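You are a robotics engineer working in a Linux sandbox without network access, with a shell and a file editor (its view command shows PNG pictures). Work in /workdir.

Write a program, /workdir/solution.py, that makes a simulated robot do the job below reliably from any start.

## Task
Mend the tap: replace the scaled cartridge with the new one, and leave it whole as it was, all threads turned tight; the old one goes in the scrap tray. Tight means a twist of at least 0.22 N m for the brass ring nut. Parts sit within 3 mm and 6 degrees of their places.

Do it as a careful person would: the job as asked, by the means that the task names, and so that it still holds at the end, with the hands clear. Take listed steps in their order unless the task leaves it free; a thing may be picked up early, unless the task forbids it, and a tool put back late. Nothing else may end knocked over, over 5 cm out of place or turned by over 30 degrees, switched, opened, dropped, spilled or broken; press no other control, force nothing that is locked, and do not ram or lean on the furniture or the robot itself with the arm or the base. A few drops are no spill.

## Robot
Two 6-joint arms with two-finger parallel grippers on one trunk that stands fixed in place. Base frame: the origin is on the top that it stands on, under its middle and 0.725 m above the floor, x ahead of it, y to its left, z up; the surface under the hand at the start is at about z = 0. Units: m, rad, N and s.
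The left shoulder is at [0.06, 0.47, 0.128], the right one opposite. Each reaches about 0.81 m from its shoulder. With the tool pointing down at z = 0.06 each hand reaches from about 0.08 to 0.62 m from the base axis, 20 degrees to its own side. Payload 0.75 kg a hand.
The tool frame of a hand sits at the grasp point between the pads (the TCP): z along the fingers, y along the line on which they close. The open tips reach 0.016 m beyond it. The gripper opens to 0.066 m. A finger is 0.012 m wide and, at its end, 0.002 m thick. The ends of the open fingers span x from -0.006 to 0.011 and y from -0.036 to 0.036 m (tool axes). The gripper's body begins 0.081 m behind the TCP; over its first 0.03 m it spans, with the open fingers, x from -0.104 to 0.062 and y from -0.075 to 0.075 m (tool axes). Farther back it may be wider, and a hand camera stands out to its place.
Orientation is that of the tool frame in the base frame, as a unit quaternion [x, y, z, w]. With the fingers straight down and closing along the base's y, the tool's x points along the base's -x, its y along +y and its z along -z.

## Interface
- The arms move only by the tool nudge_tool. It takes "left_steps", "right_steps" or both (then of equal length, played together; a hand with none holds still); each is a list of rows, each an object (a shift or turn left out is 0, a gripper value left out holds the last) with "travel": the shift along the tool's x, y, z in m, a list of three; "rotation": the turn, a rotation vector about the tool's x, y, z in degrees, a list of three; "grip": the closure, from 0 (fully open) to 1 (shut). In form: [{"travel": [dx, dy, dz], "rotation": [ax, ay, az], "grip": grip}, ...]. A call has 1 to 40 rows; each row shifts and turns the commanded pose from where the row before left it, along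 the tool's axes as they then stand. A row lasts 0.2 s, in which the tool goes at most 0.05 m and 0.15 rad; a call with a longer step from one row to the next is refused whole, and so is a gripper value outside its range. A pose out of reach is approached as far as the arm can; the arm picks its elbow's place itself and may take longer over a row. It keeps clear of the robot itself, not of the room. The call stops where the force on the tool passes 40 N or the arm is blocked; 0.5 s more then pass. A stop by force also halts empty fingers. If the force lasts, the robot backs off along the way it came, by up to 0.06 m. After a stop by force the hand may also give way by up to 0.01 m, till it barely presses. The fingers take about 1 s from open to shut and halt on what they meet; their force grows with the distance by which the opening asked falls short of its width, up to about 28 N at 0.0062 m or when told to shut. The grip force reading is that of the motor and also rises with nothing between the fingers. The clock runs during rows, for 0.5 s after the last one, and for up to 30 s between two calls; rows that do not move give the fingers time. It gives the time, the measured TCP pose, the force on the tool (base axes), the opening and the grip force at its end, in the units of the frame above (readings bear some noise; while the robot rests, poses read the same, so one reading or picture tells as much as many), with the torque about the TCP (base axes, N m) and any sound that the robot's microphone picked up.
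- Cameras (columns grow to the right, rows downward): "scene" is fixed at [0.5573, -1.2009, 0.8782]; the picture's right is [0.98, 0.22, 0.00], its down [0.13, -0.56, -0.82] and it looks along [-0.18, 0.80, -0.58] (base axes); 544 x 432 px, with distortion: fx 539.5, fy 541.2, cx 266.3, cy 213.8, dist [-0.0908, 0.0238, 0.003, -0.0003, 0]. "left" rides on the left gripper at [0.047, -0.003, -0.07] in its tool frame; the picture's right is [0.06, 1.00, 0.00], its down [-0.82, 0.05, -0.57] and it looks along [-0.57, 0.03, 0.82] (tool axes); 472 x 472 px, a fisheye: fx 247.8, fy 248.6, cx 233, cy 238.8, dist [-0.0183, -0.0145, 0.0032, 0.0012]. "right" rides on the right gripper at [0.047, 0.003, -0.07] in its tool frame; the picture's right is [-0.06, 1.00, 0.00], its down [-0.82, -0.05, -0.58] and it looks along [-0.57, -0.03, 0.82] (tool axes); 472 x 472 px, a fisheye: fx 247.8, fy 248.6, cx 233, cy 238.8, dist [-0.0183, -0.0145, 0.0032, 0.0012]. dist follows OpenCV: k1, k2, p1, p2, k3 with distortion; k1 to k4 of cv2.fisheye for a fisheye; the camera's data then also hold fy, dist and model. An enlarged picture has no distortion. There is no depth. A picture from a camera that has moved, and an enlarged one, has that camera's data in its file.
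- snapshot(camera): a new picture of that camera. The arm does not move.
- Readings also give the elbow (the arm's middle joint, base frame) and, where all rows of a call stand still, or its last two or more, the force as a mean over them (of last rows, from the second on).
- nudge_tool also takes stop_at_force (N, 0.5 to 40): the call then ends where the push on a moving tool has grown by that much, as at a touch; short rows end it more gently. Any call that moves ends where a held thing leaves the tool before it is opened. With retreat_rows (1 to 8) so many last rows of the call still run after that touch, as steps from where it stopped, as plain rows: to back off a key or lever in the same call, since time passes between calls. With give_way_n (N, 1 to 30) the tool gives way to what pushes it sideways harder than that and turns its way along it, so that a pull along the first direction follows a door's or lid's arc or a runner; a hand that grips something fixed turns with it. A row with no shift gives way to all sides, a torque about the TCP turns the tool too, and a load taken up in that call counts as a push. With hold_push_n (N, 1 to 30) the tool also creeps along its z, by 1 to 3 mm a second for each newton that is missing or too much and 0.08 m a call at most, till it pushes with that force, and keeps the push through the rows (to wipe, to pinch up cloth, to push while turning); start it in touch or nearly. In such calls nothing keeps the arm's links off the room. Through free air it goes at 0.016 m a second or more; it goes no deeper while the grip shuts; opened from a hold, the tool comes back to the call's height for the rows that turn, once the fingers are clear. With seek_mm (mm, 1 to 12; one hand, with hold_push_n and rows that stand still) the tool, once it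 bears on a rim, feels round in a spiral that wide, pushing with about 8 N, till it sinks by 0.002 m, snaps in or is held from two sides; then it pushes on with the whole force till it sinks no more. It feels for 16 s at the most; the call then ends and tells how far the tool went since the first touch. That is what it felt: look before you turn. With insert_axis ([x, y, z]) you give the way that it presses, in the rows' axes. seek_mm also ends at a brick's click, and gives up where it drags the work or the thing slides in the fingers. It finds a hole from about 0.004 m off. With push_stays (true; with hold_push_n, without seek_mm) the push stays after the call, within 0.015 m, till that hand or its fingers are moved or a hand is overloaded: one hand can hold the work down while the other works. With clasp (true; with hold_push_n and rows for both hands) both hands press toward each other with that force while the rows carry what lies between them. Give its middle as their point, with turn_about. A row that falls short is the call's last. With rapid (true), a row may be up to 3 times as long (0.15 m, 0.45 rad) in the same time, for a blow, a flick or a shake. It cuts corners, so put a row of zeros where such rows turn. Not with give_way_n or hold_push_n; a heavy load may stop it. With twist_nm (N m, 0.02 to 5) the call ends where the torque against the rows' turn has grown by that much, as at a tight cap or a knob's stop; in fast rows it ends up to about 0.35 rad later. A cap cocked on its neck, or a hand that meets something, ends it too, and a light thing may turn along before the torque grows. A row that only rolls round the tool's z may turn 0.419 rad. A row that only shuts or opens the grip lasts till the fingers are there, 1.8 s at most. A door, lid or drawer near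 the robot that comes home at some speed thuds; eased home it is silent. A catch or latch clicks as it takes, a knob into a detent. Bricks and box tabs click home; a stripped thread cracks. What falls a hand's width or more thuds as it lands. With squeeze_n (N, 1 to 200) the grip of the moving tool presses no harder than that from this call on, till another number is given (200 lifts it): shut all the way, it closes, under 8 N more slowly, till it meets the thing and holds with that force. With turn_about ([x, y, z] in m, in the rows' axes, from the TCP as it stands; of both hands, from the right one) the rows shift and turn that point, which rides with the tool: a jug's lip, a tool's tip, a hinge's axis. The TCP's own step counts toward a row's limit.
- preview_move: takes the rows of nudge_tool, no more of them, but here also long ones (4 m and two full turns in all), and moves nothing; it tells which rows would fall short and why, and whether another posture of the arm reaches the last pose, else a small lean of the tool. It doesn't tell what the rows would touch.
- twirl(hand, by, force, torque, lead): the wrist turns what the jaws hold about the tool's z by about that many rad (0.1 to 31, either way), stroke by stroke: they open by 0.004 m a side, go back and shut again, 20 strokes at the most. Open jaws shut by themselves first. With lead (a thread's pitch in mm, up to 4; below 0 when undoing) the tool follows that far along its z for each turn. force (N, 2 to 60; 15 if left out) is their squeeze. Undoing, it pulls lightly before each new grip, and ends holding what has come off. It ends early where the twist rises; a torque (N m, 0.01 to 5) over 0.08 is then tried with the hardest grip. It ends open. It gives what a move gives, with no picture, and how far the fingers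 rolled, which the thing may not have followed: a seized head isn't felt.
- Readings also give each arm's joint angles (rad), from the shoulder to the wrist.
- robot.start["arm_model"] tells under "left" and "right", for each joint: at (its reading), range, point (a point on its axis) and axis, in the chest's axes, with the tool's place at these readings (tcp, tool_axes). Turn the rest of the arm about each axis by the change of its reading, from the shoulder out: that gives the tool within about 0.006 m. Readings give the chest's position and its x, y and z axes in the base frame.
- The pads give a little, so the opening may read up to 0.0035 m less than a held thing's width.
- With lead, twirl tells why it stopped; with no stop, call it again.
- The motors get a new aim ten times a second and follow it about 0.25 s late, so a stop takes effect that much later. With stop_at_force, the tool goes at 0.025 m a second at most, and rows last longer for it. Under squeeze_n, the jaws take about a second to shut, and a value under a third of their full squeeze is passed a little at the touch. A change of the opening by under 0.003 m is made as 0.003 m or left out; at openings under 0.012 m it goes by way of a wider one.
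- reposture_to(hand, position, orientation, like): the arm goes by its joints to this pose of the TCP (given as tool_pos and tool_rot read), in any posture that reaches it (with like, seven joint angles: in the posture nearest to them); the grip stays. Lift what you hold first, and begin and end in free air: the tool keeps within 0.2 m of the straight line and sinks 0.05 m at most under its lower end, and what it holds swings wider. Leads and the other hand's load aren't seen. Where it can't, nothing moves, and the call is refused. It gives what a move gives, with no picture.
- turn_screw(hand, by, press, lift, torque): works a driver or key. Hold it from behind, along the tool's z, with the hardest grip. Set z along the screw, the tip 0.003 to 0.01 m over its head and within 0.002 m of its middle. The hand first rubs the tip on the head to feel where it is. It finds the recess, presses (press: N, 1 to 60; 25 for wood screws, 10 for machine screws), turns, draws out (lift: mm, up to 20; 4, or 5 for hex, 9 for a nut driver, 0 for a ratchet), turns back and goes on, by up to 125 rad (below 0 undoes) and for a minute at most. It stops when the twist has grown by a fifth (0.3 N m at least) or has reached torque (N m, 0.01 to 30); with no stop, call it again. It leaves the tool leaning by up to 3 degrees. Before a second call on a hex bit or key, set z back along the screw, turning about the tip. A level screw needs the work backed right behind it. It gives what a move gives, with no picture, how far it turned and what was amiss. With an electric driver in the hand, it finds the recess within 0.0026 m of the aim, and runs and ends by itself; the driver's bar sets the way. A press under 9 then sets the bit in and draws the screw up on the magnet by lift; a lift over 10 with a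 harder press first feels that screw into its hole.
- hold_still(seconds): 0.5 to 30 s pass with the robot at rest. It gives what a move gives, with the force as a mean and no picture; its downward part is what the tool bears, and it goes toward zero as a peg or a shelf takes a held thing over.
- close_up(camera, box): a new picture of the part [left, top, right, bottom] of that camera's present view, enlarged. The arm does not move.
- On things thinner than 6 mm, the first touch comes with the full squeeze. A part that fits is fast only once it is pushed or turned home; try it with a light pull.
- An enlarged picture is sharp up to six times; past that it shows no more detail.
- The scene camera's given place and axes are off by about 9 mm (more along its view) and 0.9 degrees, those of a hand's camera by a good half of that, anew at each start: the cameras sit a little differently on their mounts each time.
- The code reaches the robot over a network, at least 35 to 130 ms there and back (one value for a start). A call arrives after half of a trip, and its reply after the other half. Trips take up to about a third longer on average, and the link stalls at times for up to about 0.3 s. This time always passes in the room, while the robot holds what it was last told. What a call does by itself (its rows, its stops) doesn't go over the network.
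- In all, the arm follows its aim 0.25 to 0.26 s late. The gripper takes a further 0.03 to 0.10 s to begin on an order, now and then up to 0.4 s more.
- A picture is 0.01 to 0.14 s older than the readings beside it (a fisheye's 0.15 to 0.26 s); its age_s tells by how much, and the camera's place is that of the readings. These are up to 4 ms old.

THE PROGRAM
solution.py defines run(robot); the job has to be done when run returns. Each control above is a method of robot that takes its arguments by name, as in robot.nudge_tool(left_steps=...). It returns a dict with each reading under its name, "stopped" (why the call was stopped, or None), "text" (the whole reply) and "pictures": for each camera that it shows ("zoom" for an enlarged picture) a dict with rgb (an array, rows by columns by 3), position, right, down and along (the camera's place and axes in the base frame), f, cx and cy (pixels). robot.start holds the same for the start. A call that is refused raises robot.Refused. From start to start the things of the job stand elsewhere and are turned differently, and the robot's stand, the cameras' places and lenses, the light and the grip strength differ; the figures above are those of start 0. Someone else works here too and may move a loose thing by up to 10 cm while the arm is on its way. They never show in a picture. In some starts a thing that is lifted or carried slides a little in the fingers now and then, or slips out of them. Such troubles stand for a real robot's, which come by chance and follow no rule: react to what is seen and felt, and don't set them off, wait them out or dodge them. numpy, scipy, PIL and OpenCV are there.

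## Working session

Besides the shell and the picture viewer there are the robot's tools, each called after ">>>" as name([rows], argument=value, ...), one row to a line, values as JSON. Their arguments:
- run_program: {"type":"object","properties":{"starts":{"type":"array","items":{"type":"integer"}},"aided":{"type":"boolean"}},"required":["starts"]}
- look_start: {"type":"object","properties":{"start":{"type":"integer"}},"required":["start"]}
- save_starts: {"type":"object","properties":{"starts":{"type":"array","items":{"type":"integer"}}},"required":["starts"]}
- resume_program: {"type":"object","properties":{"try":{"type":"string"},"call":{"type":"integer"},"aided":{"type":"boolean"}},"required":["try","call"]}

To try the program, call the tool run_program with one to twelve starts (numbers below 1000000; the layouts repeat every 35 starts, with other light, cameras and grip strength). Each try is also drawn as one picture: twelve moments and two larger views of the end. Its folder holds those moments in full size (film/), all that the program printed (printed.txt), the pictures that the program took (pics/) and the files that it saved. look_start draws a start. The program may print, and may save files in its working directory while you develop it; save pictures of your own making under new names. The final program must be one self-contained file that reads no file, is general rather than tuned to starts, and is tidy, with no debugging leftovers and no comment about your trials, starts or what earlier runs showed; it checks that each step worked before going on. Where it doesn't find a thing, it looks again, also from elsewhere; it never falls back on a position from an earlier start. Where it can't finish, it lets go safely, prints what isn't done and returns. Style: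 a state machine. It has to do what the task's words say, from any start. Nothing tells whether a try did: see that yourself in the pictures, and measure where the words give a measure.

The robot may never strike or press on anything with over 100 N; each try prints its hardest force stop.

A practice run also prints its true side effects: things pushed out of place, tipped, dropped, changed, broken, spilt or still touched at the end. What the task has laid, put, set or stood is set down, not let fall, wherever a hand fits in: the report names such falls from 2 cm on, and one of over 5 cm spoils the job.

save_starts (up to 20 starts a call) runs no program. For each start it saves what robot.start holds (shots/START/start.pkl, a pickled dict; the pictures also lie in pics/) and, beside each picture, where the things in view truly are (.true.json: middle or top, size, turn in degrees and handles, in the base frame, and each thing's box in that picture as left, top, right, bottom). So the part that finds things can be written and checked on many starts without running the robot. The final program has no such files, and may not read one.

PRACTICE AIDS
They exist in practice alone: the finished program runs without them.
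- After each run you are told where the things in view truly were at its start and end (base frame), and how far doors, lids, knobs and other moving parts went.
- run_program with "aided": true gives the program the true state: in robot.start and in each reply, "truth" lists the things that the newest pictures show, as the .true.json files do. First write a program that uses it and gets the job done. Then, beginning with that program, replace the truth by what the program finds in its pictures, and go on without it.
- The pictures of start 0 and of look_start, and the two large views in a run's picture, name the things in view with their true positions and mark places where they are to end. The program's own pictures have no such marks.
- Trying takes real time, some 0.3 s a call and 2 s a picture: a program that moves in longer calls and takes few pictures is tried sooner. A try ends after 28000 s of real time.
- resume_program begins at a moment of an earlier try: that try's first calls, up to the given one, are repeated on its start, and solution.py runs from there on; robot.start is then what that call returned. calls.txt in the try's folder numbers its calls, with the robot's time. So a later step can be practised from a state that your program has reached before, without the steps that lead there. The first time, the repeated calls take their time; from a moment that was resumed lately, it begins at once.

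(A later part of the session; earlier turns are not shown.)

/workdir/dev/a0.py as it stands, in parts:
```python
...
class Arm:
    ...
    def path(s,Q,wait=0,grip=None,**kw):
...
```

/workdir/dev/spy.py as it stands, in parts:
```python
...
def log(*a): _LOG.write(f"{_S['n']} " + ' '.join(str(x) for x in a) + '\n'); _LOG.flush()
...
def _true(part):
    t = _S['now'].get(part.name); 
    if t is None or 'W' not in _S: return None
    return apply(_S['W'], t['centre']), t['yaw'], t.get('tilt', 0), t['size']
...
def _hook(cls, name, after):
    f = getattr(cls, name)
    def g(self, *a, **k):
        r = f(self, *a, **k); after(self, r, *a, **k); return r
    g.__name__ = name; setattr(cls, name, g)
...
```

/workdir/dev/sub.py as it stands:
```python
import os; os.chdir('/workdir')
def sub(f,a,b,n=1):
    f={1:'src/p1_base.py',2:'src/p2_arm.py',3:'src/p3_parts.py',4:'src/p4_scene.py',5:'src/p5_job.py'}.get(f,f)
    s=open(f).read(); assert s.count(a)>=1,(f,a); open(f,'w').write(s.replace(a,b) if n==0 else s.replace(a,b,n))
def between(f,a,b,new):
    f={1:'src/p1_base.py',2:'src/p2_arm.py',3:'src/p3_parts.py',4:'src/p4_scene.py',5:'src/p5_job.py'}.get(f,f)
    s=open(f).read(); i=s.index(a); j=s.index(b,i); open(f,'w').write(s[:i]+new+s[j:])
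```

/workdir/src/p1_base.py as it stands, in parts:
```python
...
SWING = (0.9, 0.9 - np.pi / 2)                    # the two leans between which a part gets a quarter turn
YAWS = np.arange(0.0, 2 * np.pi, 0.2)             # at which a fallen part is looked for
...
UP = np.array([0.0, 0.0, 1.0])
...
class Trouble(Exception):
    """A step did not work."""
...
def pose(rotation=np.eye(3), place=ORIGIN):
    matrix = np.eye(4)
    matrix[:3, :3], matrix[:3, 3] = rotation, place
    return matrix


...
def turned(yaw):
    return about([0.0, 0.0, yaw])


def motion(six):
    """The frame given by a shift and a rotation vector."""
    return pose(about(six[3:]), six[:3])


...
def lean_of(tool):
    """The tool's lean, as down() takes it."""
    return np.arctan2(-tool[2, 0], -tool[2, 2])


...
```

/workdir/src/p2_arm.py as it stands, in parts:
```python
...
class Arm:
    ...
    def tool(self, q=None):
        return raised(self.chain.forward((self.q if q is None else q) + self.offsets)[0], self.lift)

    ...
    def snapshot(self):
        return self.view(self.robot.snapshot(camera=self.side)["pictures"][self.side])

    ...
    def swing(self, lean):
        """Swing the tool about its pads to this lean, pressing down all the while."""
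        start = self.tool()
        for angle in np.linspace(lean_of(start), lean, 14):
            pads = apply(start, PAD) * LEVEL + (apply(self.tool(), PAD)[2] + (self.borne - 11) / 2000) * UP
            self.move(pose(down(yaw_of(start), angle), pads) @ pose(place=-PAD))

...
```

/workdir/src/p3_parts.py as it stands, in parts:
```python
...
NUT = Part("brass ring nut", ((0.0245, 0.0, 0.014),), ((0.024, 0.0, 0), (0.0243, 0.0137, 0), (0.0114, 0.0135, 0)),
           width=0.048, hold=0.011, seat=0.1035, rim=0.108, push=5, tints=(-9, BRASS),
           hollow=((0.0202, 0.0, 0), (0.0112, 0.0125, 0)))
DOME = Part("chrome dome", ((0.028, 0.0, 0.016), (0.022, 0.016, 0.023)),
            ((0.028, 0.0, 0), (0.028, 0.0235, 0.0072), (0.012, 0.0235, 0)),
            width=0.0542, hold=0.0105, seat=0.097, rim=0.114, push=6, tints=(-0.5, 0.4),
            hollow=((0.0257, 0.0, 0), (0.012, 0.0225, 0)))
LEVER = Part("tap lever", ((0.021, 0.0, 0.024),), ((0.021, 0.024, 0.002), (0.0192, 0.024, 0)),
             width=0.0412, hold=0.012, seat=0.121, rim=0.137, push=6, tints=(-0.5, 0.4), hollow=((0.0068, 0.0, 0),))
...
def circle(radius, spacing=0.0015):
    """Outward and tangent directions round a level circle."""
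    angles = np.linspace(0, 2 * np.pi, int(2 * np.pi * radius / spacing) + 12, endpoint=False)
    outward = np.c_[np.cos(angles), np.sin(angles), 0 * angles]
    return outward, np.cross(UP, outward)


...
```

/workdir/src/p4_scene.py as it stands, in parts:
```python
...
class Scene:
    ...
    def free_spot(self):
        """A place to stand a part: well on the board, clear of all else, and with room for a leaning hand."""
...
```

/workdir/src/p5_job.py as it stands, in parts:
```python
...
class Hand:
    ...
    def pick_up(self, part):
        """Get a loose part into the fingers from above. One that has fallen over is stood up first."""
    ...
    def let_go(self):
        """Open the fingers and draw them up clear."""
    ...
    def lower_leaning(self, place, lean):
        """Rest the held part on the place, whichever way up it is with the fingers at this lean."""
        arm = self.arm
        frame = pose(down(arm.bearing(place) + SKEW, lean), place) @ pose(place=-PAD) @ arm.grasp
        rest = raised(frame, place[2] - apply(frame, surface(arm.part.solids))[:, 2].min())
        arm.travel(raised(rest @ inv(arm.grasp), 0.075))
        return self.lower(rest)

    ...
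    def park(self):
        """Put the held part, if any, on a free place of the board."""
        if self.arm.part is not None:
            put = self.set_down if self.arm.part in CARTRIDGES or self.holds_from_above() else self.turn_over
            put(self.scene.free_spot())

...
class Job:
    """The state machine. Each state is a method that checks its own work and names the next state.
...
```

```bash
cd /workdir && python - <<'E'
import sys; sys.path.insert(0,'dev')
from sub import *
between(3,"    propped = [motion(","\n\ndef circle(",'''    return ([side @ pose(turned(roll)) for side in sides for roll in (-1.73, 1.73)]
            + [pose(turned(yaw)) @ upturned for yaw in YAWS])
''')
E
sed -n 55,72p src/p3_parts.py; ls runs | tail -20; ls runs/032_start*/ | head -30; for d in runs/032_start*; do echo == $d; cut -c1-170 $d/log.txt | grep -E "DROP|TROUBLE|HELD|swing" | head -12; done
```

```text
def toppled(part, yaw, tilt=np.pi / 2):
    """The pose of a part whose body lies on the origin, its foot toward the yaw and its x down."""
    rotation = turned(yaw + np.pi) @ about([0.0, tilt, 0.0])
    return pose(rotation, part.radius * UP - part.solids[0][2] / 2 * rotation[:, 2])


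def falls(part):
    """The poses, other than upright, in which the part may come to rest on the origin."""
    sides, upturned = [toppled(part, yaw) for yaw in YAWS], pose(about([np.pi, 0.0, 0.0]), part.height * UP)
    if part is not LEVER:
        return sides + [upturned] * (part not in CARTRIDGES)
    return ([side @ pose(turned(roll)) for side in sides for roll in (-1.73, 1.73)]
            + [pose(turned(yaw)) @ upturned for yaw in YAWS])


def circle(radius, spacing=0.0015):
    """Outward and tangent directions round a level circle."""
    angles = np.linspace(0, 2 * np.pi, int(2 * np.pi * radius / spacing) + 12, endpoint=False)
028_start24
028_start28
028_start3
028_start30
028_start33
028_start9
029_start100
029_start101
030_start12
030_start21
030_start27
030_start28
030_start5
030_start8
031_start0
031_start28
031_start9
032_start0
032_start28
032_start9
runs/032_start0/:
calls.txt
film
film.png
log.txt
pics
printed.txt
solution.py
trace.pkl
views.pkl

runs/032_start28/:
calls.txt
film
film.png
log.txt
pics
printed.txt
solution.py
trace.pkl
views.pkl

runs/032_start9/:
calls.txt
film
film.png
log.txt
pics
printed.txt
solution.py
== runs/032_start0
86 === DROP tap lever
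88 TROUBLE injected gap 0.0
170 TROUBLE the tap lever was not where it had been gap 0.066
208 TROUBLE the tap lever was not where it had been gap 0.066
249 TROUBLE the fingers met something over the tap lever gap 0.066
332 TROUBLE the tap lever was not where it had been gap 0.066
350 TROUBLE the tap lever was not where it had been gap 0.066
== runs/032_start28
71 === DROP tap lever
72 TROUBLE injected gap 0.0
105 TROUBLE the fingers met something over the tap lever gap 0.0645
126 TROUBLE the fingers met something over the tap lever gap 0.0648
151 TROUBLE the fingers met something over the tap lever gap 0.0645
172 TROUBLE the fingers met something over the tap lever gap 0.0653
196 TROUBLE the fingers met something over the tap lever gap 0.064
== runs/032_start9
74 === DROP tap lever
76 TROUBLE injected gap 0.0
115 TROUBLE the tap lever was not where it had been gap 0.066
151 TROUBLE the tap lever was not where it had been gap 0.066
170 TROUBLE the tap lever was not where it had been gap 0.066
230 TROUBLE the tap lever was not where it had been gap 0.066
295 TROUBLE the tap lever was not where it had been gap 0.066
```

```bash
cd /workdir && cat tools/lc tools/lg tools/vw tools/tr; cat dev/x1.py; cat dev/f2.py
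```

```text
#!/usr/bin/env python
# lc RUN START [from [to]] : compact log (failed locates collapsed)
import sys,re
a=sys.argv; lo=int(a[3]) if len(a)>3 else 0; hi=int(a[4]) if len(a)>4 else 1e9; k=0; last=''
for l in open(f'/workdir/runs/{a[1]}_start{a[2]}/log.txt'):
    n=l.split()[0]
    if not n.isdigit() or not lo<=int(n)<=hi or ' tap True' in l or ' HEARD pop' in l: continue
    for x,y in (('new cartridge','NEW'),('scaled cartridge','OLD'),('brass ring nut','NUT'),('chrome dome','DOME'),('tap lever','LEVER'),(' (right hand)',''),('; the commanded pose is now the measured one','')): l=l.replace(x,y)
    l=re.sub(r'\[([0-9.]+(, [0-9.]+)+)\]',lambda m:str(max(eval(m[0]))),l); l=re.sub(r'\s+',' ',l).replace('[ ','[').replace(' ]',']')
    if re.search(r'locate \w+ None',l): k+=1; last=l; continue
    if k: print(f'({k}x) {last[:80]}'); k=0
    print(l[:125])
if k: print(f'({k}x) {last[:80]}')
#!/bin/bash
# lg RUN START [width]
cat /workdir/runs/$1_start$2/log.txt | sed 's/\. / /g; s/  */ /g; s/\.\]/]/g; s/\[ /[/g' | cut -c1-${3:-140}
#!/usr/bin/env python
# vw RUN START:n,n,n START:n ... -> pics/a.png
import sys
exec(open('/workdir/dev/off.py').read())
ims=[]
for a in sys.argv[2:]:
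    s,ns=a.split(':'); V=pickle.load(open(f'/workdir/runs/{sys.argv[1]}_start{s}/views.pkl','rb'))
    for n in map(int,ns.split(',')):
        d=min(V,key=lambda d:abs(d['n']-n)); p=dict(d['pic']); p['rgb']=cv2.imdecode(p['rgb'],1)
        v=mk(p,d['tool']@d['mount'],d['tool'],d['gap']); part={x.name:x for x in (OLD,NEW,NUT,DOME,LEVER)}.get(d['part'])
        F=d.get('res'); F=d['guess'] if F is None else F
        if F is not None and d['kind']=='hand': F=d['tool']@F
        ims.append(draw(v,part,F if part else None,330,f"{s}:{d['n']} {d['kind']}"))
sheet(ims,min(4,len(ims)))
#!/usr/bin/env python
# tr RUN START from to [step]: pad place about the tap in (radial, tangential, z) mm, force in the same axes
import sys
exec(open('/workdir/dev/off.py').read())
T,W=pickle.load(open(f'/workdir/runs/{sys.argv[1]}_start{sys.argv[2]}/trace.pkl','rb'))
for d in T[int(sys.argv[3])-1:int(sys.argv[4]):int((sys.argv+[1])[5])]:
    if 'tool' not in d: print(d['n'],d['name']); continue
    if d['name']=='hold_still': continue
    r=d['r']; p=apply(d['tool'],[0,0,.008]); A=turned(heading(p-[.06,-.47,0])); p=(p-d['tap'][:3,3])@A*1000; f=np.array(r.get('right_mean force',r['right_ft_force']))@A
    fn=[x for x in d['fn'] if x not in('g','f','_st','nudge','follow','run')][-2:]
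    print(d['n'],'/'.join(x[:6] for x in fn),'%.1f %.1f %.1f'%tuple(p),'F %.0f %.0f %.0f'%tuple(f),'tz%.0f'%(100*r['right_ft_torque'][2]),'r%.0f'%np.degrees(d['q'][5]),'g%.1f'%(1000*r['right_finger_gap']))
# experiment: quarter turns of lever, dome, nut
def _shots(job,part,frame,tag):
    a=job.arm
    for roll in (0.,1.6):
        m=part.middle(frame); a.travel(pose(down(a.bearing(m)-roll),[*m[:2],.22]))
        a.close_up(m,[.07,.07,.02]); _keep('shot',part,frame,None)
    log('POSE',tag,part.name,_err(part,frame),_true(part) and (_true(part)[0]-part.middle(frame))*1000)
def _quarter(job,part,frame,yaw,l0,l1,tag):
    a,h,s=job.arm,job.hand,job.scene
    hold=part.hold if frame[2,2]>-.5 else part.height-part.hold
    goal=pose(down(yaw,l0),apply(frame,hold*UP))@pose(place=-PAD)
    a.open_to(OPEN); a.travel(raised(goal,.06)); a.close_up(part.middle(frame),[.06,.06,.02]); _keep('near',part,frame,None)
    h.close_on(part,frame,goal); a.move(raised(a.tool(),.05),.008)
    R=down(yaw,l1)@down(yaw,l0).T@frame[:3,:3]; m=part.middle(frame); m[2]=BOARD+(part.radius if abs(R[2,2])<.5 else part.height/2)
    f2=pose(R,m-R[:,2]*part.height/2); goal=f2@inv(a.grasp)
    a.travel(raised(goal,.05)); a.descend(raised(goal,-.02),PAD,coarse=.005)
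    f3=a.tool()@a.grasp; log('down',(f3-f2)[:3,3]*1000,np.degrees(tilt(f3)),a.gap); h.let_go()
    f2[:2,3]=f3[:2,3]; _shots(job,part,f2,tag); t=_true(part)
    if t is not None and abs(t[2]-np.degrees(tilt(f2)))>20: raise Trouble('fell')
    return f2
def _test(job,part):
    s,a=job.scene,job.arm
    try:
        f=s.loose[part]; yaw=yaw_of(f) if part is LEVER else _S['pyaw']
        for k,(l0,l1) in enumerate([(.9,-.67),(.9,-.67),(-.67,.9),(-.67,.9)]): f=_quarter(job,part,f,yaw,l0,l1,k)
    except Trouble: job.hand.let_go()
def _resting(self,place):
    _S['pyaw']=yaw=self.arm.bearing(place)+SKEW
    return pose(turned(yaw),place)@pose(turned(-yaw_of(inv(self.arm.grasp))))
Hand.resting=_resting
_park=Hand.park
def _pk(self):
    part=self.arm.part; _park(self)
    if part: _test(_S['job'],part)
Hand.park=_pk
Job.scrap_old_cartridge=lambda self: None
# fault injection: parts slip out of the fingers at lifts
_rng=np.random.default_rng(); _done=set(); _follow=Arm.follow
PDROP=lambda part,ontap: 1.0 if part in (OLD,NEW) else 0.4 if (part is NUT and ontap) else 0.0
def _f(self,path):
    job=_S['job']
    if self.part is not None and job.hand.holds() and self.part not in job.scene.fitted and _S.get('z0') is not None:
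        z=[self.tool(q)[2,3]-_S['z0'] for q in path]; key=(self.part.name,_S['z0']>.1)
        if z[-1]>_S['gain'] and key not in _done:
            _done.add(key)
            if _rng.random()<PDROP(self.part,key[1]):
                _follow(self,path[:int(np.argmax(np.array(z)>_S['gain']))+1])
                self.open_to(self.gap+.006); self.nudge([row()]*2); self.open_to(0.0); log('=== DROP',*key,round(1000*(self.height()-_S['z0'])))
                self.stopped='injected'; return
    _follow(self,path)
Arm.follow=_f
_hook(Hand,'close_on',lambda self,r,*a: _S.update(z0=self.arm.height(),gain=_rng.uniform(.045,.06 if self.arm.height()>.1 else .11)))
```

```bash
cd /workdir && cat > dev/f4.py <<'E'
# test: turn lever, dome, nut upside down (nut also on its side) on the board, then pick up again
def _flip(job,part,n):
    h,a,s=job.hand,job.arm,job.scene; place=s.free_spot(); frame=a.tool()@a.grasp
    rising=frame[:3,:3]@([-1,0,-1] if part is LEVER else UP)
    first,last=SWING if rising[:2]@a.tool()[:2,0]>0 else SWING[::-1]
    rest=h.lower_leaning(place,lean_of(a.tool()))
    for _ in range(n):
        a.swing(first); a.grasp=inv(a.tool())@rest; rest=h.lower_leaning(place,last)
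    s.loose[part]=rest; h.let_go(); s.unseen.add(part); log('=== FLIPPED',part.name,n); raise Trouble('injected')
_left={LEVER:[2],DOME:[2],NUT:[1,2]}
def _wrap(name,part):
    f=getattr(Job,name)
    def g(self):
        nxt=f(self)
        self.hand.pick_up(part); log('=== HELD',part.name)
        if _left[part]: _flip(self,part,_left[part].pop())
        self.hand.park(); return nxt
    g.__name__=name; setattr(Job,name,g)
for n,p in (('take_lever_off',LEVER),('take_dome_off',DOME),('take_nut_off',NUT)): _wrap(n,p)
Job.scrap_old_cartridge=lambda self: None
def _sw(self,r,lean):
    F=np.array([d['r']['right_ft_force'] for d in _S['trace'][-14:]]); self.snapshot(); t=_true(self.part)
    log(' swing',round(lean,2),'fz',F[:,2].min(),F[:,2].max(),'side',round(norm(F[:,:2],axis=1).max()),'gap',self.gap,'true tilt',t and t[2])
_hook(Arm,'swing',_sw)
E
tools/mk dev/f4.py
```

```text
(no output)
```

>>> run_program(starts=[0,28], aided=true)

```text
start 0: the program ran to its end; ended at 1689 s after 694 calls; force stops 0; side effects: none; picture: runs/033_start0/film.png
truly, at the start (base frame, m): mixer tap body middle [0.397, -0.315, 0.06], turned -90.0 degrees; new cartridge middle [0.294, -0.113, 0.044], turned 10.0 degrees; chrome dome middle [0.429, -0.316, 0.109], turned -90.0 degrees; tap lever middle [0.402, -0.315, 0.133], turned -90.0 degrees; scrap tray top [0.122, -0.102, 0.016], turned -46.0 degrees; utility room door lever middle [0.416, 0.479, 0.296], turned to -0.0 degrees (shut 0.0, open 40.0); plumbing board middle [0.331, -0.248, 0.006], turned -46.0 degrees; utility room door middle [0.613, 0.69, 0.274], turned to 88.0 degrees (shut 0.0, open 100.0); scrap tray middle [0.122, -0.102, 0.025], turned -46.0 degrees; tap leaflet middle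 [0.541, -0.052, 0.133], turned -45.0 degrees
truly, at the end (base frame, m): mixer tap body middle [0.397, -0.315, 0.06], turned -90.0 degrees; new cartridge middle [0.294, -0.113, 0.044], turned 10.0 degrees; chrome dome middle [0.429, -0.315, 0.109], turned -90.0 degrees; tap lever middle [0.38, -0.428, 0.029], turned 134.0 degrees; scaled cartridge middle [0.429, -0.315, 0.105], turned -90.0 degrees; scrap tray top [0.122, -0.102, 0.016], turned -46.0 degrees; utility room door lever middle [0.416, 0.479, 0.296], turned to -0.0 degrees (shut 0.0, open 40.0); utility room door middle [0.613, 0.69, 0.274], turned to 88.0 degrees (shut 0.0, open 100.0); plumbing board middle [0.331, -0.248, 0.006], turned -46.0 degrees
truly, parts that move: utility room door lever turns from 0 (shut) to 40 (open) degrees: -0 at the start, -0 to -0 on the way, -0 at the end; utility room door turns from 0 (shut) to 100 (open) degrees: 88 at the start, 88 to 88 on the way, 88 at the end
Not done: the step 'take lever off' and all after it, because the tap lever was not where it had been.

start 28: the program ran to its end; ended at 2406 s after 1539 calls; force stops 0; side effects: mixtap nut is still touched; picture: runs/033_start28/film.png
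truly, at the start (base frame, m): mixer tap body middle [0.324, -0.064, 0.06], turned -87.0 degrees; new cartridge middle [0.369, 0.103, 0.044], turned -36.0 degrees; chrome dome middle [0.356, -0.063, 0.109], turned -87.0 degrees; tap lever middle [0.329, -0.064, 0.133], turned -87.0 degrees; scrap tray top [0.216, 0.134, 0.016], turned -68.0 degrees; plumbing board middle [0.294, -0.075, 0.006], turned -84.0 degrees; scrap tray middle [0.216, 0.134, 0.025], turned -68.0 degrees; tap leaflet middle [0.595, -0.043, 0.133], turned -91.0 degrees
truly, at the end (base frame, m): mixer tap body middle [0.324, -0.064, 0.06], turned -87.0 degrees; new cartridge middle [0.369, 0.103, 0.044], turned -36.0 degrees; brass ring nut middle [0.281, -0.348, 0.077], turned 67.0 degrees; chrome dome middle [0.384, -0.221, 0.024], turned -95.0 degrees; tap lever middle [0.279, -0.243, 0.024], turned -6.0 degrees; scaled cartridge middle [0.356, -0.063, 0.106], turned -87.0 degrees; scrap tray top [0.216, 0.134, 0.016], turned -68.0 degrees; plumbing board middle [0.294, -0.075, 0.006], turned -84.0 degrees; scrap tray middle [0.216, 0.134, 0.025], turned -68.0 degrees; tap leaflet middle [0.595, -0.043, 0.133], turned -91.0 degrees
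Not done: the step 'take nut off' and all after it, because the brass ring nut could not be set down.
```

```bash
cd /workdir && tools/lc 033 0 60 | head -50; echo; tools/lc 033 28 60 | grep -v "touch\|pull" | head -120
```

```text
79 pull LEVER True fz -16.2 side 4 
81 hand LEVER [2.6 0.4 20.7] d [0.1 0.4 0.1] [-0. 0.6 0.6] 0.92 0.0413 err [0.5 -0.5 1.] tilt 1/1 
84 hand LEVER [2.4 0.3 20.8] d [-0.2 -0.1 0.1] [-0.1 -0.3 -0.1] 0.83 0.0413 err [2. -1. 0.] tilt 1/2 
100 touch tip [-2.8 -160.4 11.3] fz 12.69 
105 locate LEVER [-3. -160.4 11.7] yaw -1.1 0.84 err [2.1 -0.8 -0.3] tilt 0/0 
108 locate LEVER [-3. -160.2 11.7] yaw -1.5 0.78 err [2.1 -0.4 -0.3] tilt 0/0 
125 hand LEVER [1.6 0.5 19.9] d [1. 0.5 -0.2] [-0.1 1.1 -0.8] 0.86 0.0413 err [1.9 -0.3 0.3] tilt 3/2 
125 === HELD LEVER 
145 touch tip [-3.6 -159.7 11.4] fz 17.68 
160 swing 0.9 fz 6.7 13.4 side 5 gap 0.0413 true tilt 6 
179 touch tip [-12.6 -164.6 34.1] fz 11.72 
194 swing 0.9 fz 3.3 14.4 side 6 gap 0.04 true tilt 7 
213 touch tip [5.4 -152.7 39.4] fz 13.65 
220 === FLIPPED LEVER 2 
220 TROUBLE injected gap 0.066 
(10x) 247 locate LEVER None 0.47 TRUE at [-49. -112.4 29.] tilt 90 
248 locate LEVER [-26.8 -85.6 33.4] yaw 39.3 0.51 err [32.5 -0.8 -0.2] tilt 91/90 
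(6x) 260 locate LEVER None 0.56 TRUE at [-49. -112.4 29.] tilt 90 
261 locate LEVER [-37.6 -141.8 31.8] yaw -139.1 0.56 err [2.7 -2.5 -5.6] tilt 91/90 
(6x) 273 locate LEVER None 0.81 TRUE at [-49. -112.4 29.] tilt 90 
274 locate LEVER [-20.4 -123.7 33.3] yaw 54.5 0.54 err [38.3 -39.1 0.4] tilt 88/90 
276 locate LEVER [-54.7 -159.3 33.4] yaw 33.7 0.59 err [3.5 -74.3 -0.3] tilt 92/90 
278 locate LEVER [-20. -123.7 34.1] yaw 38.9 0.53 err [1.8 -0.6 0.9] tilt 89/90 
282 locate LEVER [-19.2 -124.4 35.4] yaw 31.5 0.51 err [2.2 -2.1 2.3] tilt 88/90 
292 touch tip [-24.8 -129.9 45.7] fz 9.33 
292 TROUBLE the fingers met something over the LEVER gap 0.066 
(2x) 309 locate LEVER None 0.47 TRUE at [-49.3 -112.2 29.] tilt 90 
310 locate LEVER [-36.1 -49.2 33.4] yaw 12.3 0.61 err [2.2 89.6 -0.3] tilt 92/90 
(4x) 318 locate LEVER None 0.4 TRUE at [-49.3 -112.2 29.] tilt 90 
319 locate LEVER [-39.2 -46.6 32.9] yaw 85.6 0.59 err [37.3 53.4 -0.7] tilt 91/90 
(8x) 335 locate LEVER None 0.47 TRUE at [-49.3 -112.2 29.] tilt 90 
336 locate LEVER [-34.4 -78.4 32.6] yaw 49.4 0.59 err [24.8 6.1 -0.3] tilt 89/90 
338 locate LEVER [-45.8 -47.2 33.8] yaw 62.5 0.52 err [30.5 53.3 -1.3] tilt 96/90 
(2x) 343 locate LEVER None 0.66 TRUE at [-49.3 -112.2 29.] tilt 90 
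344 locate LEVER [-20.9 -122.6 35.4] yaw 51.9 0.5 err [37.7 -38.3 1.9] tilt 89/90 
346 locate LEVER [-55.8 -158.1 33.3] yaw 35.8 0.59 err [2.7 -73.3 -0.2] tilt 91/90 
(7x) 360 locate LEVER None 0.81 TRUE at [-49.3 -112.2 29.] tilt 90 
361 locate LEVER [-20.5 -124.3 32.7] yaw 53.2 0.64 err [38.4 -40. -0.2] tilt 89/90 
363 locate LEVER [-54.7 -159.8 33.5] yaw 30.2 0.59 err [3.8 -75. -0.5] tilt 92/90 
(1x) 365 locate LEVER None 0.38 TRUE at [-49.3 -112.2 29.] tilt 90 
368 locate LEVER [-38.4 -141.3 30.7] yaw -130.5 0.55 err [37.7 -39.9 -2.8] tilt 91/90 
(30x) 420 locate LEVER None 0.38 TRUE at [-49.3 -112.2 29.] tilt 90 
421 locate LEVER [-28. -84.1 32.6] yaw 45.3 0.55 err [31.2 0.4 -1.1] tilt 90/90 
(2x) 425 locate LEVER None 0.37 TRUE at [-49.3 -112.2 29.] tilt 90 
425 TROUBLE the LEVER was not found gap 0.066 
(9x) 452 locate LEVER None 0.3 TRUE at [-49.5 -112.4 29.] tilt 90 
455 locate LEVER [-38.6 -142.8 30.] yaw -153.9 0.7 err [0.4 -2.8 -0.2] tilt 91/90 
457 locate LEVER [-53.6 -160.9 33.3] yaw 35.2 0.59 err [5.2 -76. -0.4] tilt 91/90 
459 locate LEVER [-20.9 -124. 33.7] yaw 39.6 0.51 err [1.4 -0.9 0.1] tilt 89/90 
(4x) 471 locate LEVER None 0.62 TRUE at [-49.5 -112.4 29.] tilt 90 

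66 hand LEVER [2.5 0. 20.] d [0.3 0. 0.9] [-0.1 1. -0.4] 0.87 0.041 err [-0.4 -0.1 0.4] tilt 1/0 
69 hand LEVER [2.5 -0. 20.1] d [-0. -0.1 0.1] [0.1 0.1 0.2] 0.84 0.041 err [0.7 -0.3 0.2] tilt 1/2 
90 locate LEVER [-51.5 -153.1 11.6] yaw 42.7 0.68 err [0.8 -0. -0.4] tilt 0/0 
95 locate LEVER [-51.9 -152.9 11.5] yaw 42.7 0.65 err [0.4 0.1 -0.5] tilt 0/0 
112 hand LEVER [3. -0.1 20.1] d [0.4 -0.1 -0.] [0. 1. -0.2] 0.83 0.041 err [0.4 -1. 0.4] tilt 3/2 
112 === HELD LEVER 
147 swing 0.9 fz 7.6 14.9 side 7 gap 0.0413 true tilt 19 
152 TROUBLE the LEVER could not be set down gap 0.0413 
179 hand LEVER [19. -6.6 18.6] d [0.8 -1. 3.5] [-21.2 3.7 -18.] 0.58 0.0413 err [15.3 -16.4 1.7] tilt 4/23 
199 locate LEVER [-81.9 -142.4 11.8] yaw 22.2 0.72 err [1.1 0. -0.2] tilt 0/0 
204 locate LEVER [-82.6 -143.3 11.8] yaw 22.2 0.72 err [0.5 -0.9 -0.2] tilt 0/0 
221 hand LEVER [1.6 -0.1 19.2] d [0.6 -0.1 -0.3] [0.1 0.8 0.] 0.9 0.041 err [0.2 -0.4 0.6] tilt 2/2 
221 === HELD LEVER 
225 hand LEVER [1.4 -0. 20.] d [-0.2 0. 0.7] [0. 0.2 -0.1] 0.89 0.041 err [0.8 -0.8 -0.3] tilt 1/2 
246 locate LEVER [-81. -149.1 11.7] yaw 81.6 0.68 err [1.3 -0. -0.3] tilt 0/0 
284 hand DOME [2.3 -0.2 18.1] d [-0. -0.2 -0.2] [-0. -2.2 -0.] 0.79 0.0543 err [-0. -0.9 0.3] tilt 3/1 
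287 hand DOME [2. 0.1 17.7] d [-0.3 0.3 -0.4] [-0. -0.7 -0.] 0.82 0.0543 err [-0.6 -0.8 0.6] tilt 2/0 
308 locate DOME [20.9 -160.2 12.4] 0.79 err [1.2 -0.8 -0.1] tilt 0/0 
311 locate DOME [20.8 -160.3 12.3] 0.73 err [1.1 -0.9 -0.2] tilt 0/0 
328 STOP stopped in row 8: the held thing left the tool 
328 TROUBLE stopped in row 8: the held thing left the tool gap 0.0 
(21x) 372 locate DOME None 0.46 TRUE at [17.5 -162. 24.] tilt 0 
373 locate DOME [-100.4 -184. 40.9] 0.52 err [-104.7 -31.1 16.] tilt 95/0 
(4x) 381 locate DOME None 0.16 TRUE at [17.5 -162. 24.] tilt 0 
382 locate DOME [17.5 -164. 11.9] 0.64 err [0.2 -2. -0.6] tilt 0/0 
384 locate DOME [17.8 -163.3 12.] 0.65 err [0.4 -1.2 -0.5] tilt 0/0 
388 locate DOME [17.8 -163.2 12.2] 0.76 err [0.4 -1.1 -0.3] tilt 0/0 
405 hand DOME [1.4 -0.3 16.4] d [-0. -0.3 -0.5] [-0. -2.7 0.] 0.64 0.0537 err [-0.4 -0.6 1.] tilt 1/1 
405 === HELD DOME 
439 swing 0.9 fz 7.3 13.5 side 3 gap 0.0532 true tilt 9 
473 swing 0.9 fz 6.6 15.1 side 6 gap 0.0532 true tilt 80 
499 === FLIPPED DOME 2 
499 TROUBLE injected gap 0.0659 
(7x) 519 locate DOME None 0.34 TRUE at [20.5 -154.6 24.] tilt 180 
520 locate DOME [21.9 -155. 35.] 0.72 err [1.3 -0.9 -0.5] tilt 177/180 
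522 locate DOME [22. -154.7 35.4] 0.79 err [1.4 -0.1 -0.1] tilt 179/180 
526 locate DOME [21.6 -154.7 35.3] 0.72 err [0.9 -0.1 -0.2] tilt 179/180 
574 swing 0.9 fz 6.5 12.0 side 11 gap 0.0532 true tilt 179 
609 swing 0.9 fz 7.1 13.1 side 9 gap 0.0532 true tilt 101 
(26x) 678 locate DOME None 0.25 TRUE at [23.6 -153.7 24.] tilt 0 
681 locate DOME [24.4 -153.9 11.7] 0.51 err [0.9 -0.1 -0.8] tilt 0/0 
683 locate DOME [24. -154.3 12.] 0.64 err [0.5 -0.5 -0.5] tilt 0/0 
687 locate DOME [24. -154.5 12.] 0.73 err [0.5 -0.7 -0.5] tilt 0/0 
704 hand DOME [2.4 -0.1 18.3] d [-0.7 -0.1 -0.3] [-0. -3.3 0.] 0.57 0.0535 err [0.9 -0.4 0.5] tilt 1/1 
704 === HELD DOME 
706 hand DOME [2.8 0. 17.9] d [0.4 0.1 -0.4] [-0. 0.2 -0.] 0.9 0.0535 err [0.2 -0.8 1.1] tilt 0/3 
731 locate DOME [19.8 -159.6 12.3] 0.78 err [0.6 -1. -0.2] tilt 0/0 
816 hand NUT [-0.3 0.1 20.] d [-0.3 0.1 -0.] [0.2 -0.2 0.] 0.79 0.0478 err [0.3 -1.1 -0.2] tilt 0/0 
819 hand NUT [-0.1 -0.1 19.9] d [0.1 -0.2 -0.1] [0.1 0.2 0.] 0.8 0.0478 err [0.4 -0.6 1.3] tilt 1/0 
840 locate NUT [-13.3 -265.7 12.4] 0.85 err [1.2 -0.5 0.4] tilt 0/0 
843 locate NUT [-13.5 -265.5 12.4] 0.88 err [1. -0.3 0.4] tilt 0/0 
859 STOP stopped in row 8: the held thing left the tool 
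859 TROUBLE stopped in row 8: the held thing left the tool gap 0.0 
(1x) 869 locate NUT None 0.0 TRUE at [-20.3 -267.8 19.] tilt 0 
870 locate NUT [-19.2 -268.7 12.] 0.9 err [1.1 -0.8 0.] tilt 0/0 
872 locate NUT [-18.8 -269. 12.] 0.87 err [1.6 -1.1 -0.] tilt 0/0 
876 locate NUT [-18.9 -268.5 12.3] 0.9 err [1.5 -0.6 0.3] tilt 0/0 
893 hand NUT [2. -0.4 17.9] d [0.1 -0.4 0.1] [0. -0.6 0.] 0.68 0.0473 err [0.4 -1.2 0.4] tilt 1/1 
893 === HELD NUT 
927 swing -0.67 fz 8.1 13.0 side 6 gap 0.0473 true tilt 8 
960 swing -0.67 fz 2.8 13.2 side 8 gap 0.0443 true tilt 47 
981 === FLIPPED NUT 2 
981 TROUBLE injected gap 0.0659 
(1x) 991 locate NUT None 0.0 TRUE at [-26.1 -284.4 19.] tilt 180 
992 locate NUT [-26.5 -285.7 30.5] 0.68 err [0.1 -1.1 4.5] tilt 176/180 
994 locate NUT [-26.5 -285.6 27.] 0.85 err [0.2 -1.2 1.] tilt 176/180 
998 locate NUT [-26.2 -286.1 27.] 0.76 err [0.4 -1.5 1.] tilt 177/180 
1049 swing -0.67 fz 6.3 13.6 side 8 gap 0.0478 true tilt 175 
1082 swing -0.67 fz 3.8 13.1 side 7 gap 0.0473 true tilt 100 
(1x) 1107 locate NUT None 0.0 TRUE at [-16.2 -267.9 19.] tilt 0 
1108 locate NUT [-15.2 -268.4 12.1] 0.8 err [1. -0.5 0.1] tilt 0/0 
1110 locate NUT [-15. -268.3 11.9] 0.93 err [1.3 -0.4 -0.1] tilt 0/0 
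1114 locate NUT [-15.1 -268.1 12.] 0.87 err [1.2 -0.1 -0.] tilt 0/0 
1131 hand NUT [3.7 -0.1 18.9] d [0.3 -0.1 -0.3] [-0. -0.4 -0.] 0.69 0.0486 err [-0.2 -0.8 0.7] tilt 2/2 
1131 === HELD NUT 
1165 swing -0.67 fz 6.2 12.2 side 6 gap 0.0483 true tilt 4 
1188 === FLIPPED NUT 1 
1188 TROUBLE injected gap 0.0659 
(2x) 1199 locate NUT None 0.55 TRUE at [-18.2 -264.6 37.] tilt 90 
1202 locate NUT [-13.8 -259.2 34.2] 0.69 err [1.2 -0.8 -2.8] tilt 90/90 
1204 locate NUT [-19.9 -271. 35.6] 0.94 err [1.4 -0.1 -1.5] tilt 91/90 
1208 locate NUT [-20.9 -270.7 35.5] 0.9 err [0.5 0.1 -1.5] tilt 90/90 
1259 swing -0.67 fz 6.7 13.2 side 13 gap 0.0454 true tilt 84 
(1x) 1283 locate NUT None 0.0 TRUE at [-18.6 -271.6 19.] tilt 180 
1284 locate NUT [-19.2 -273.4 28.8] 0.65 err [-0. -1.4 2.8] tilt 175/180 
1286 locate NUT [-19. -273.3 26.8] 0.79 err [0.2 -1.6 0.9] tilt 176/180 
1290 locate NUT [-18.9 -273.5 26.6] 0.76 err [0.2 -1.8 0.6] tilt 177/180 
1341 swing -0.67 fz 8.2 13.2 side 4 gap 0.0473 true tilt 169 
1374 swing -0.67 fz 5.4 11.8 side 5 gap 0.0473 true tilt 175 
1389 TROUBLE the NUT could not be set down gap 0.0473 
1414 hand NUT None 0.44 0.0473 TRUE at [-139.8 -70.6 105.] tilt 101 
1425 TROUBLE the NUT could not be set down gap 0.0473 
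1451 hand NUT None 0.42 0.0473 TRUE at [44.9 -270.7 103.] tilt 109 
1462 TROUBLE the NUT could not be set down gap 0.0473 
1485 hand NUT None 0.46 0.0473 TRUE at [-39.8 -282.3 95.] tilt 109 
1495 TROUBLE the NUT could not be set down gap 0.0473 
1499 hand NUT None 0.45 0.0473 TRUE at [-91.8 -281.5 95.] tilt 108 
1520 TROUBLE the NUT could not be set down gap 0.0473 
1539 end cpu 120 drag [2.4 3.1 3.8] 
```

```bash
cd /workdir && for d in runs/02[0-9]_* runs/03*; do n=$(grep -c "STOP.*left the tool" $d/log.txt 2>/dev/null); m=$(grep -c "TROUBLE.*has left the fingers" $d/log.txt 2>/dev/null); k=$(grep -c " hand " $d/log.txt 2>/dev/null); echo -n "${d#runs/}:$n/$m/$k " | sed 's/_start/s/'; done | fold -w 200; echo; grep -H -B1 "STOP.*left the tool" runs/02[2-9]_*/log.txt runs/03*/log.txt | cut -c1-120 | grep -v "^--"
```

```text
020s1:1/0/17 020s12:2/0/17 020s2:1/0/17 020s21:0/1/10 020s3:0/0/20 020s5:0/0/6 021s21:1/0/20 021s3:0/0/8 021s5:0/0/6 022s12:0/0/17 022s21:0/0/20 022s4:0/0/20 022s5:0/0/6 022s6:0/0/21 022s7:1/0/24 023s
10:0/0/20 023s11:0/0/4 023s12:0/0/20 023s13:0/0/20 023s14:0/0/14 023s15:0/0/20 023s5:0/0/20 023s8:0/0/20 024s11:0/0/20 024s16:0/0/20 024s17:0/0/22 024s18:0/0/20 024s19:0/0/20 024s20:0/0/20 024s22:0/0/
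20 024s23:0/0/20 024s25:0/0/20 024s26:0/0/20 024s27:0/0/0 024s28:0/0/20 025s0:0/0/19 025s1:0/0/19 025s2:0/0/21 025s27:3/0/9 025s29:0/0/19 025s3:0/0/19 025s30:0/0/19 025s31:0/0/19 025s32:0/0/19 025s33:
0/0/19 025s34:0/0/19 025s9:0/0/19 026s0:0/4/16 026s27:0/1/1 026s32:0/4/6 026s9:0/4/6 027s12:0/0/6 027s2:0/0/0 027s21:1/0/20 027s29:0/0/19 027s34:0/0/0 027s5:0/0/22 027s8:1/0/19 027s9:0/0/9 028s12:0/0/
6 028s19:1/0/20 028s24:0/0/6 028s28:0/0/7 028s3:0/0/20 028s30:0/0/9 028s33:0/0/6 028s9:0/0/6 029s100:// 029s101:// 030s12:0/0/19 030s21:0/0/19 030s27:0/0/19 030s28:2/0/24 030s5:1/0/1 030s8:0/0/19 031s
0:0/0/6 031s28:1/0/6 031s9:0/0/6 032s0:0/0/1 032s28:0/0/1 032s9:0/0/1 033s0:0/0/3 033s28:2/0/19 
runs/022_start7/log.txt-408 hand brass ring nut [ 2.7  0.2 19.5] d [-1.2  0.2  0.3] [ 0.  -1.7  0. ] [0.85, 0.86, 0.67] 
runs/022_start7/log.txt:409 STOP stopped in row 7 (right hand): the held thing left the tool
runs/025_start27/log.txt-237  pull brass ring nut True fz -4.7 side 7
runs/025_start27/log.txt:238 STOP stopped in row 8 (right hand): the held thing left the tool
runs/025_start27/log.txt-252 tap True [65 43 65 43] [-0.2 -0.5] 0.0 err [-0.4  0.1]
runs/025_start27/log.txt:269 STOP stopped in row 13 (right hand): the held thing left the tool
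runs/025_start27/log.txt-433 hand new cartridge [23.5  0.  58.8] d [-2.3  0.   1.6] [-0.  -1.7  0. ] [0.74, 0.72, 0.6] 0
runs/025_start27/log.txt:434 STOP stopped in row 7 (right hand): the held thing left the tool
runs/027_start21/log.txt-307 tap True [62 61 62 61] [-0.5 -0.1] -0.0 err [0.  0.1]
runs/027_start21/log.txt:325 STOP stopped in row 10 (right hand): the held thing left the tool
runs/027_start8/log.txt-311 tap True [65 46 65 46] [-0.3 -0.4] 0.0 err [-0.1  0.4]
runs/027_start8/log.txt:328 STOP stopped in row 10 (right hand): the held thing left the tool
runs/028_start19/log.txt-396 locate new cartridge [ -6.  261.6  11.8]  0.83 err [-1.4 -0.6 -0.7] tilt 0/0
runs/028_start19/log.txt:412 STOP stopped in row 7 (right hand): the held thing left the tool
runs/030_start28/log.txt-238 hand brass ring nut [ 0.5 -0.1 20.2] d [-0.  -0.1  0.4] [ 0.1 -0.5  0. ] 0.81 0.0478 err [ 
runs/030_start28/log.txt:239 STOP stopped in row 15 (right hand): the held thing left the tool
runs/030_start28/log.txt-514 locate brass ring nut [  42.5 -186.7   12.3]  0.66 err [ 0.6 -0.6  0.3] tilt 0/180
runs/030_start28/log.txt:530 STOP stopped in row 7 (right hand): the held thing left the tool
runs/030_start5/log.txt-72 hand tap lever [ 2.5  0.4 20.7] d [-0.   0.4  1. ] [0.  0.  0.2] 0.88 0.0412 err [ 0.8 -0.2 -
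runs/030_start5/log.txt:73 STOP stopped in row 11 (right hand): the held thing left the tool
runs/031_start28/log.txt-623 POSE 2 brass ring nut err [ 2.2 -1.1 -0.5] tilt 90/90 [-2.2  1.1  0.5]
runs/031_start28/log.txt:642 STOP stopped in row 5 (right hand): the held thing left the tool
runs/033_start28/log.txt-311 locate chrome dome [  20.8 -160.3   12.3]  0.73 err [ 1.1 -0.9 -0.2] tilt 0/0
runs/033_start28/log.txt:328 STOP stopped in row 8 (right hand): the held thing left the tool
runs/033_start28/log.txt-843 locate brass ring nut [ -13.5 -265.5   12.4]  0.88 err [ 1.  -0.3  0.4] tilt 0/0
runs/033_start28/log.txt:859 STOP stopped in row 8 (right hand): the held thing left the tool
```

```bash
cd /workdir; tools/tr 033 28 1357 1374; echo; tools/tr 033 0 178 194; echo;  tools/tr 033 28 131 152
```

```text
1357 descen/steer -114.7 -238.8 44.0 F 1 -1 4 tz-1 r-135 g47.3
1358 descen/steer -113.3 -239.4 39.4 F -0 -2 4 tz3 r-136 g47.3
1359 descen/steer -113.0 -238.6 39.0 F -4 -2 12 tz-9 r-138 g47.3
1360 swing/move -113.1 -238.5 39.0 F -3 -0 8 tz-11 r-138 g47.3
1361 swing/move -112.2 -236.0 38.8 F 0 -1 7 tz7 r-125 g47.3
1362 swing/move -113.6 -234.1 38.8 F 4 1 5 tz8 r-108 g47.3
1363 swing/move -113.9 -232.5 37.8 F 4 3 10 tz11 r-91 g47.3
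1364 swing/move -114.5 -237.3 36.8 F 1 5 10 tz-1 r-74 g47.3
1365 swing/move -113.6 -237.6 34.8 F -1 4 10 tz-1 r-59 g47.3
1366 swing/move -112.8 -236.0 33.5 F -0 5 10 tz0 r-49 g47.3
1367 swing/move -112.3 -241.8 30.8 F -1 3 10 tz-1 r-40 g47.3
1368 swing/move -111.9 -240.9 28.3 F -1 2 7 tz6 r-34 g47.3
1369 swing/move -112.5 -240.6 25.3 F -2 0 6 tz11 r-30 g47.3
1370 swing/move -112.8 -240.2 22.6 F -2 -0 6 tz10 r-26 g47.3
1371 swing/move -112.8 -239.4 21.2 F -4 -1 11 tz8 r-23 g47.3
1372 swing/move -112.2 -239.0 21.2 F -3 -1 9 tz7 r-22 g47.3
1373 swing/move -112.3 -238.4 20.6 F -4 -1 12 tz6 r-21 g47.3
1374 snapshot

178 descen/steer -2.2 -159.2 33.0 F -1 -1 4 tz9 r-24 g41.3
179 descen/steer -2.2 -159.1 32.8 F -0 0 12 tz-12 r-23 g41.3
180 swing/move -2.2 -159.1 32.8 F -1 0 11 tz-3 r-23 g41.3
181 swing/move -1.7 -157.2 31.6 F 4 2 12 tz-12 r-25 g41.1
182 swing/move -5.1 -156.7 29.7 F 4 3 8 tz-8 r-26 g40.1
183 swing/move -5.6 -158.1 30.5 F -2 3 14 tz-18 r-28 g40.1
184 swing/move -2.1 -160.4 31.0 F -3 2 13 tz-15 r-32 g40.1
185 swing/move 3.0 -161.9 31.4 F 0 0 10 tz-12 r-36 g40.1
186 swing/move 1.6 -162.9 31.4 F 2 -2 8 tz-7 r-41 g40.1
187 swing/move 1.1 -160.7 31.1 F 3 -3 7 tz-6 r-49 g40.1
188 swing/move -0.2 -159.8 30.6 F 2 -5 9 tz0 r-59 g40.1
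189 swing/move -1.8 -157.0 29.8 F 3 -5 7 tz-3 r-73 g40.1
190 swing/move -3.5 -157.5 28.9 F 1 -4 9 tz0 r-90 g40.1
191 swing/move -4.9 -156.6 27.2 F -2 -3 9 tz-7 r-108 g40.1
192 swing/move -3.2 -157.0 25.9 F -1 -0 7 tz0 r-125 g40.1
193 swing/move -3.9 -158.1 24.0 F 1 0 5 tz3 r-139 g40.0
194 snapshot

131 descen/steer -140.2 -75.4 23.5 F -1 -1 7 tz6 r-36 g41.0
132 descen/steer -140.2 -75.4 23.3 F -1 -1 18 tz5 r-36 g41.0
133 swing/move -140.2 -75.4 23.3 F -0 -1 11 tz6 r-36 g41.0
134 swing/move -140.1 -75.4 23.2 F 2 -1 12 tz1 r-39 g40.8
135 swing/move -139.5 -75.3 22.9 F 4 -1 8 tz-6 r-44 g40.8
136 swing/move -139.7 -75.4 22.6 F 1 -1 12 tz1 r-50 g40.8
137 swing/move -139.0 -75.9 23.0 F 3 -1 9 tz-3 r-55 g40.8
138 swing/move -139.6 -76.2 24.2 F 1 -2 13 tz-5 r-63 g40.8
139 swing/move -139.9 -76.8 25.2 F 2 -2 11 tz-3 r-71 g40.8
140 swing/move -140.1 -76.3 26.1 F -0 -3 13 tz-2 r-80 g40.8
141 swing/move -140.8 -77.2 27.8 F -3 -3 13 tz-4 r-91 g40.8
142 swing/move -140.6 -77.0 28.5 F -5 -4 15 tz0 r-101 g41.0
143 swing/move -139.6 -74.9 29.7 F -2 -4 11 tz-7 r-110 g41.0
144 swing/move -140.4 -74.3 30.6 F -2 -2 12 tz-14 r-121 g41.0
145 swing/move -141.6 -70.6 31.3 F 3 0 8 tz0 r-129 g41.3
146 swing/move -142.6 -68.0 31.6 F 1 3 13 tz-28 r-136 g41.3
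147 snapshot
148 travel/move -148.2 -75.2 191.5 F -0 -1 -6 tz-6 r-88 g41.3
149 travel/move -136.3 -75.0 207.6 F -11 -3 -4 tz11 r-33 g41.3
150 travel/move -137.9 -75.0 105.0 F 0 -1 1 tz9 r-26 g41.3
151 lower/move -137.8 -75.0 102.9 F 4 -1 9 tz9 r-26 g41.3
152 descen/steer -137.5 -75.0 102.1 F -2 -2 12 tz4 r-26 g41.3
```

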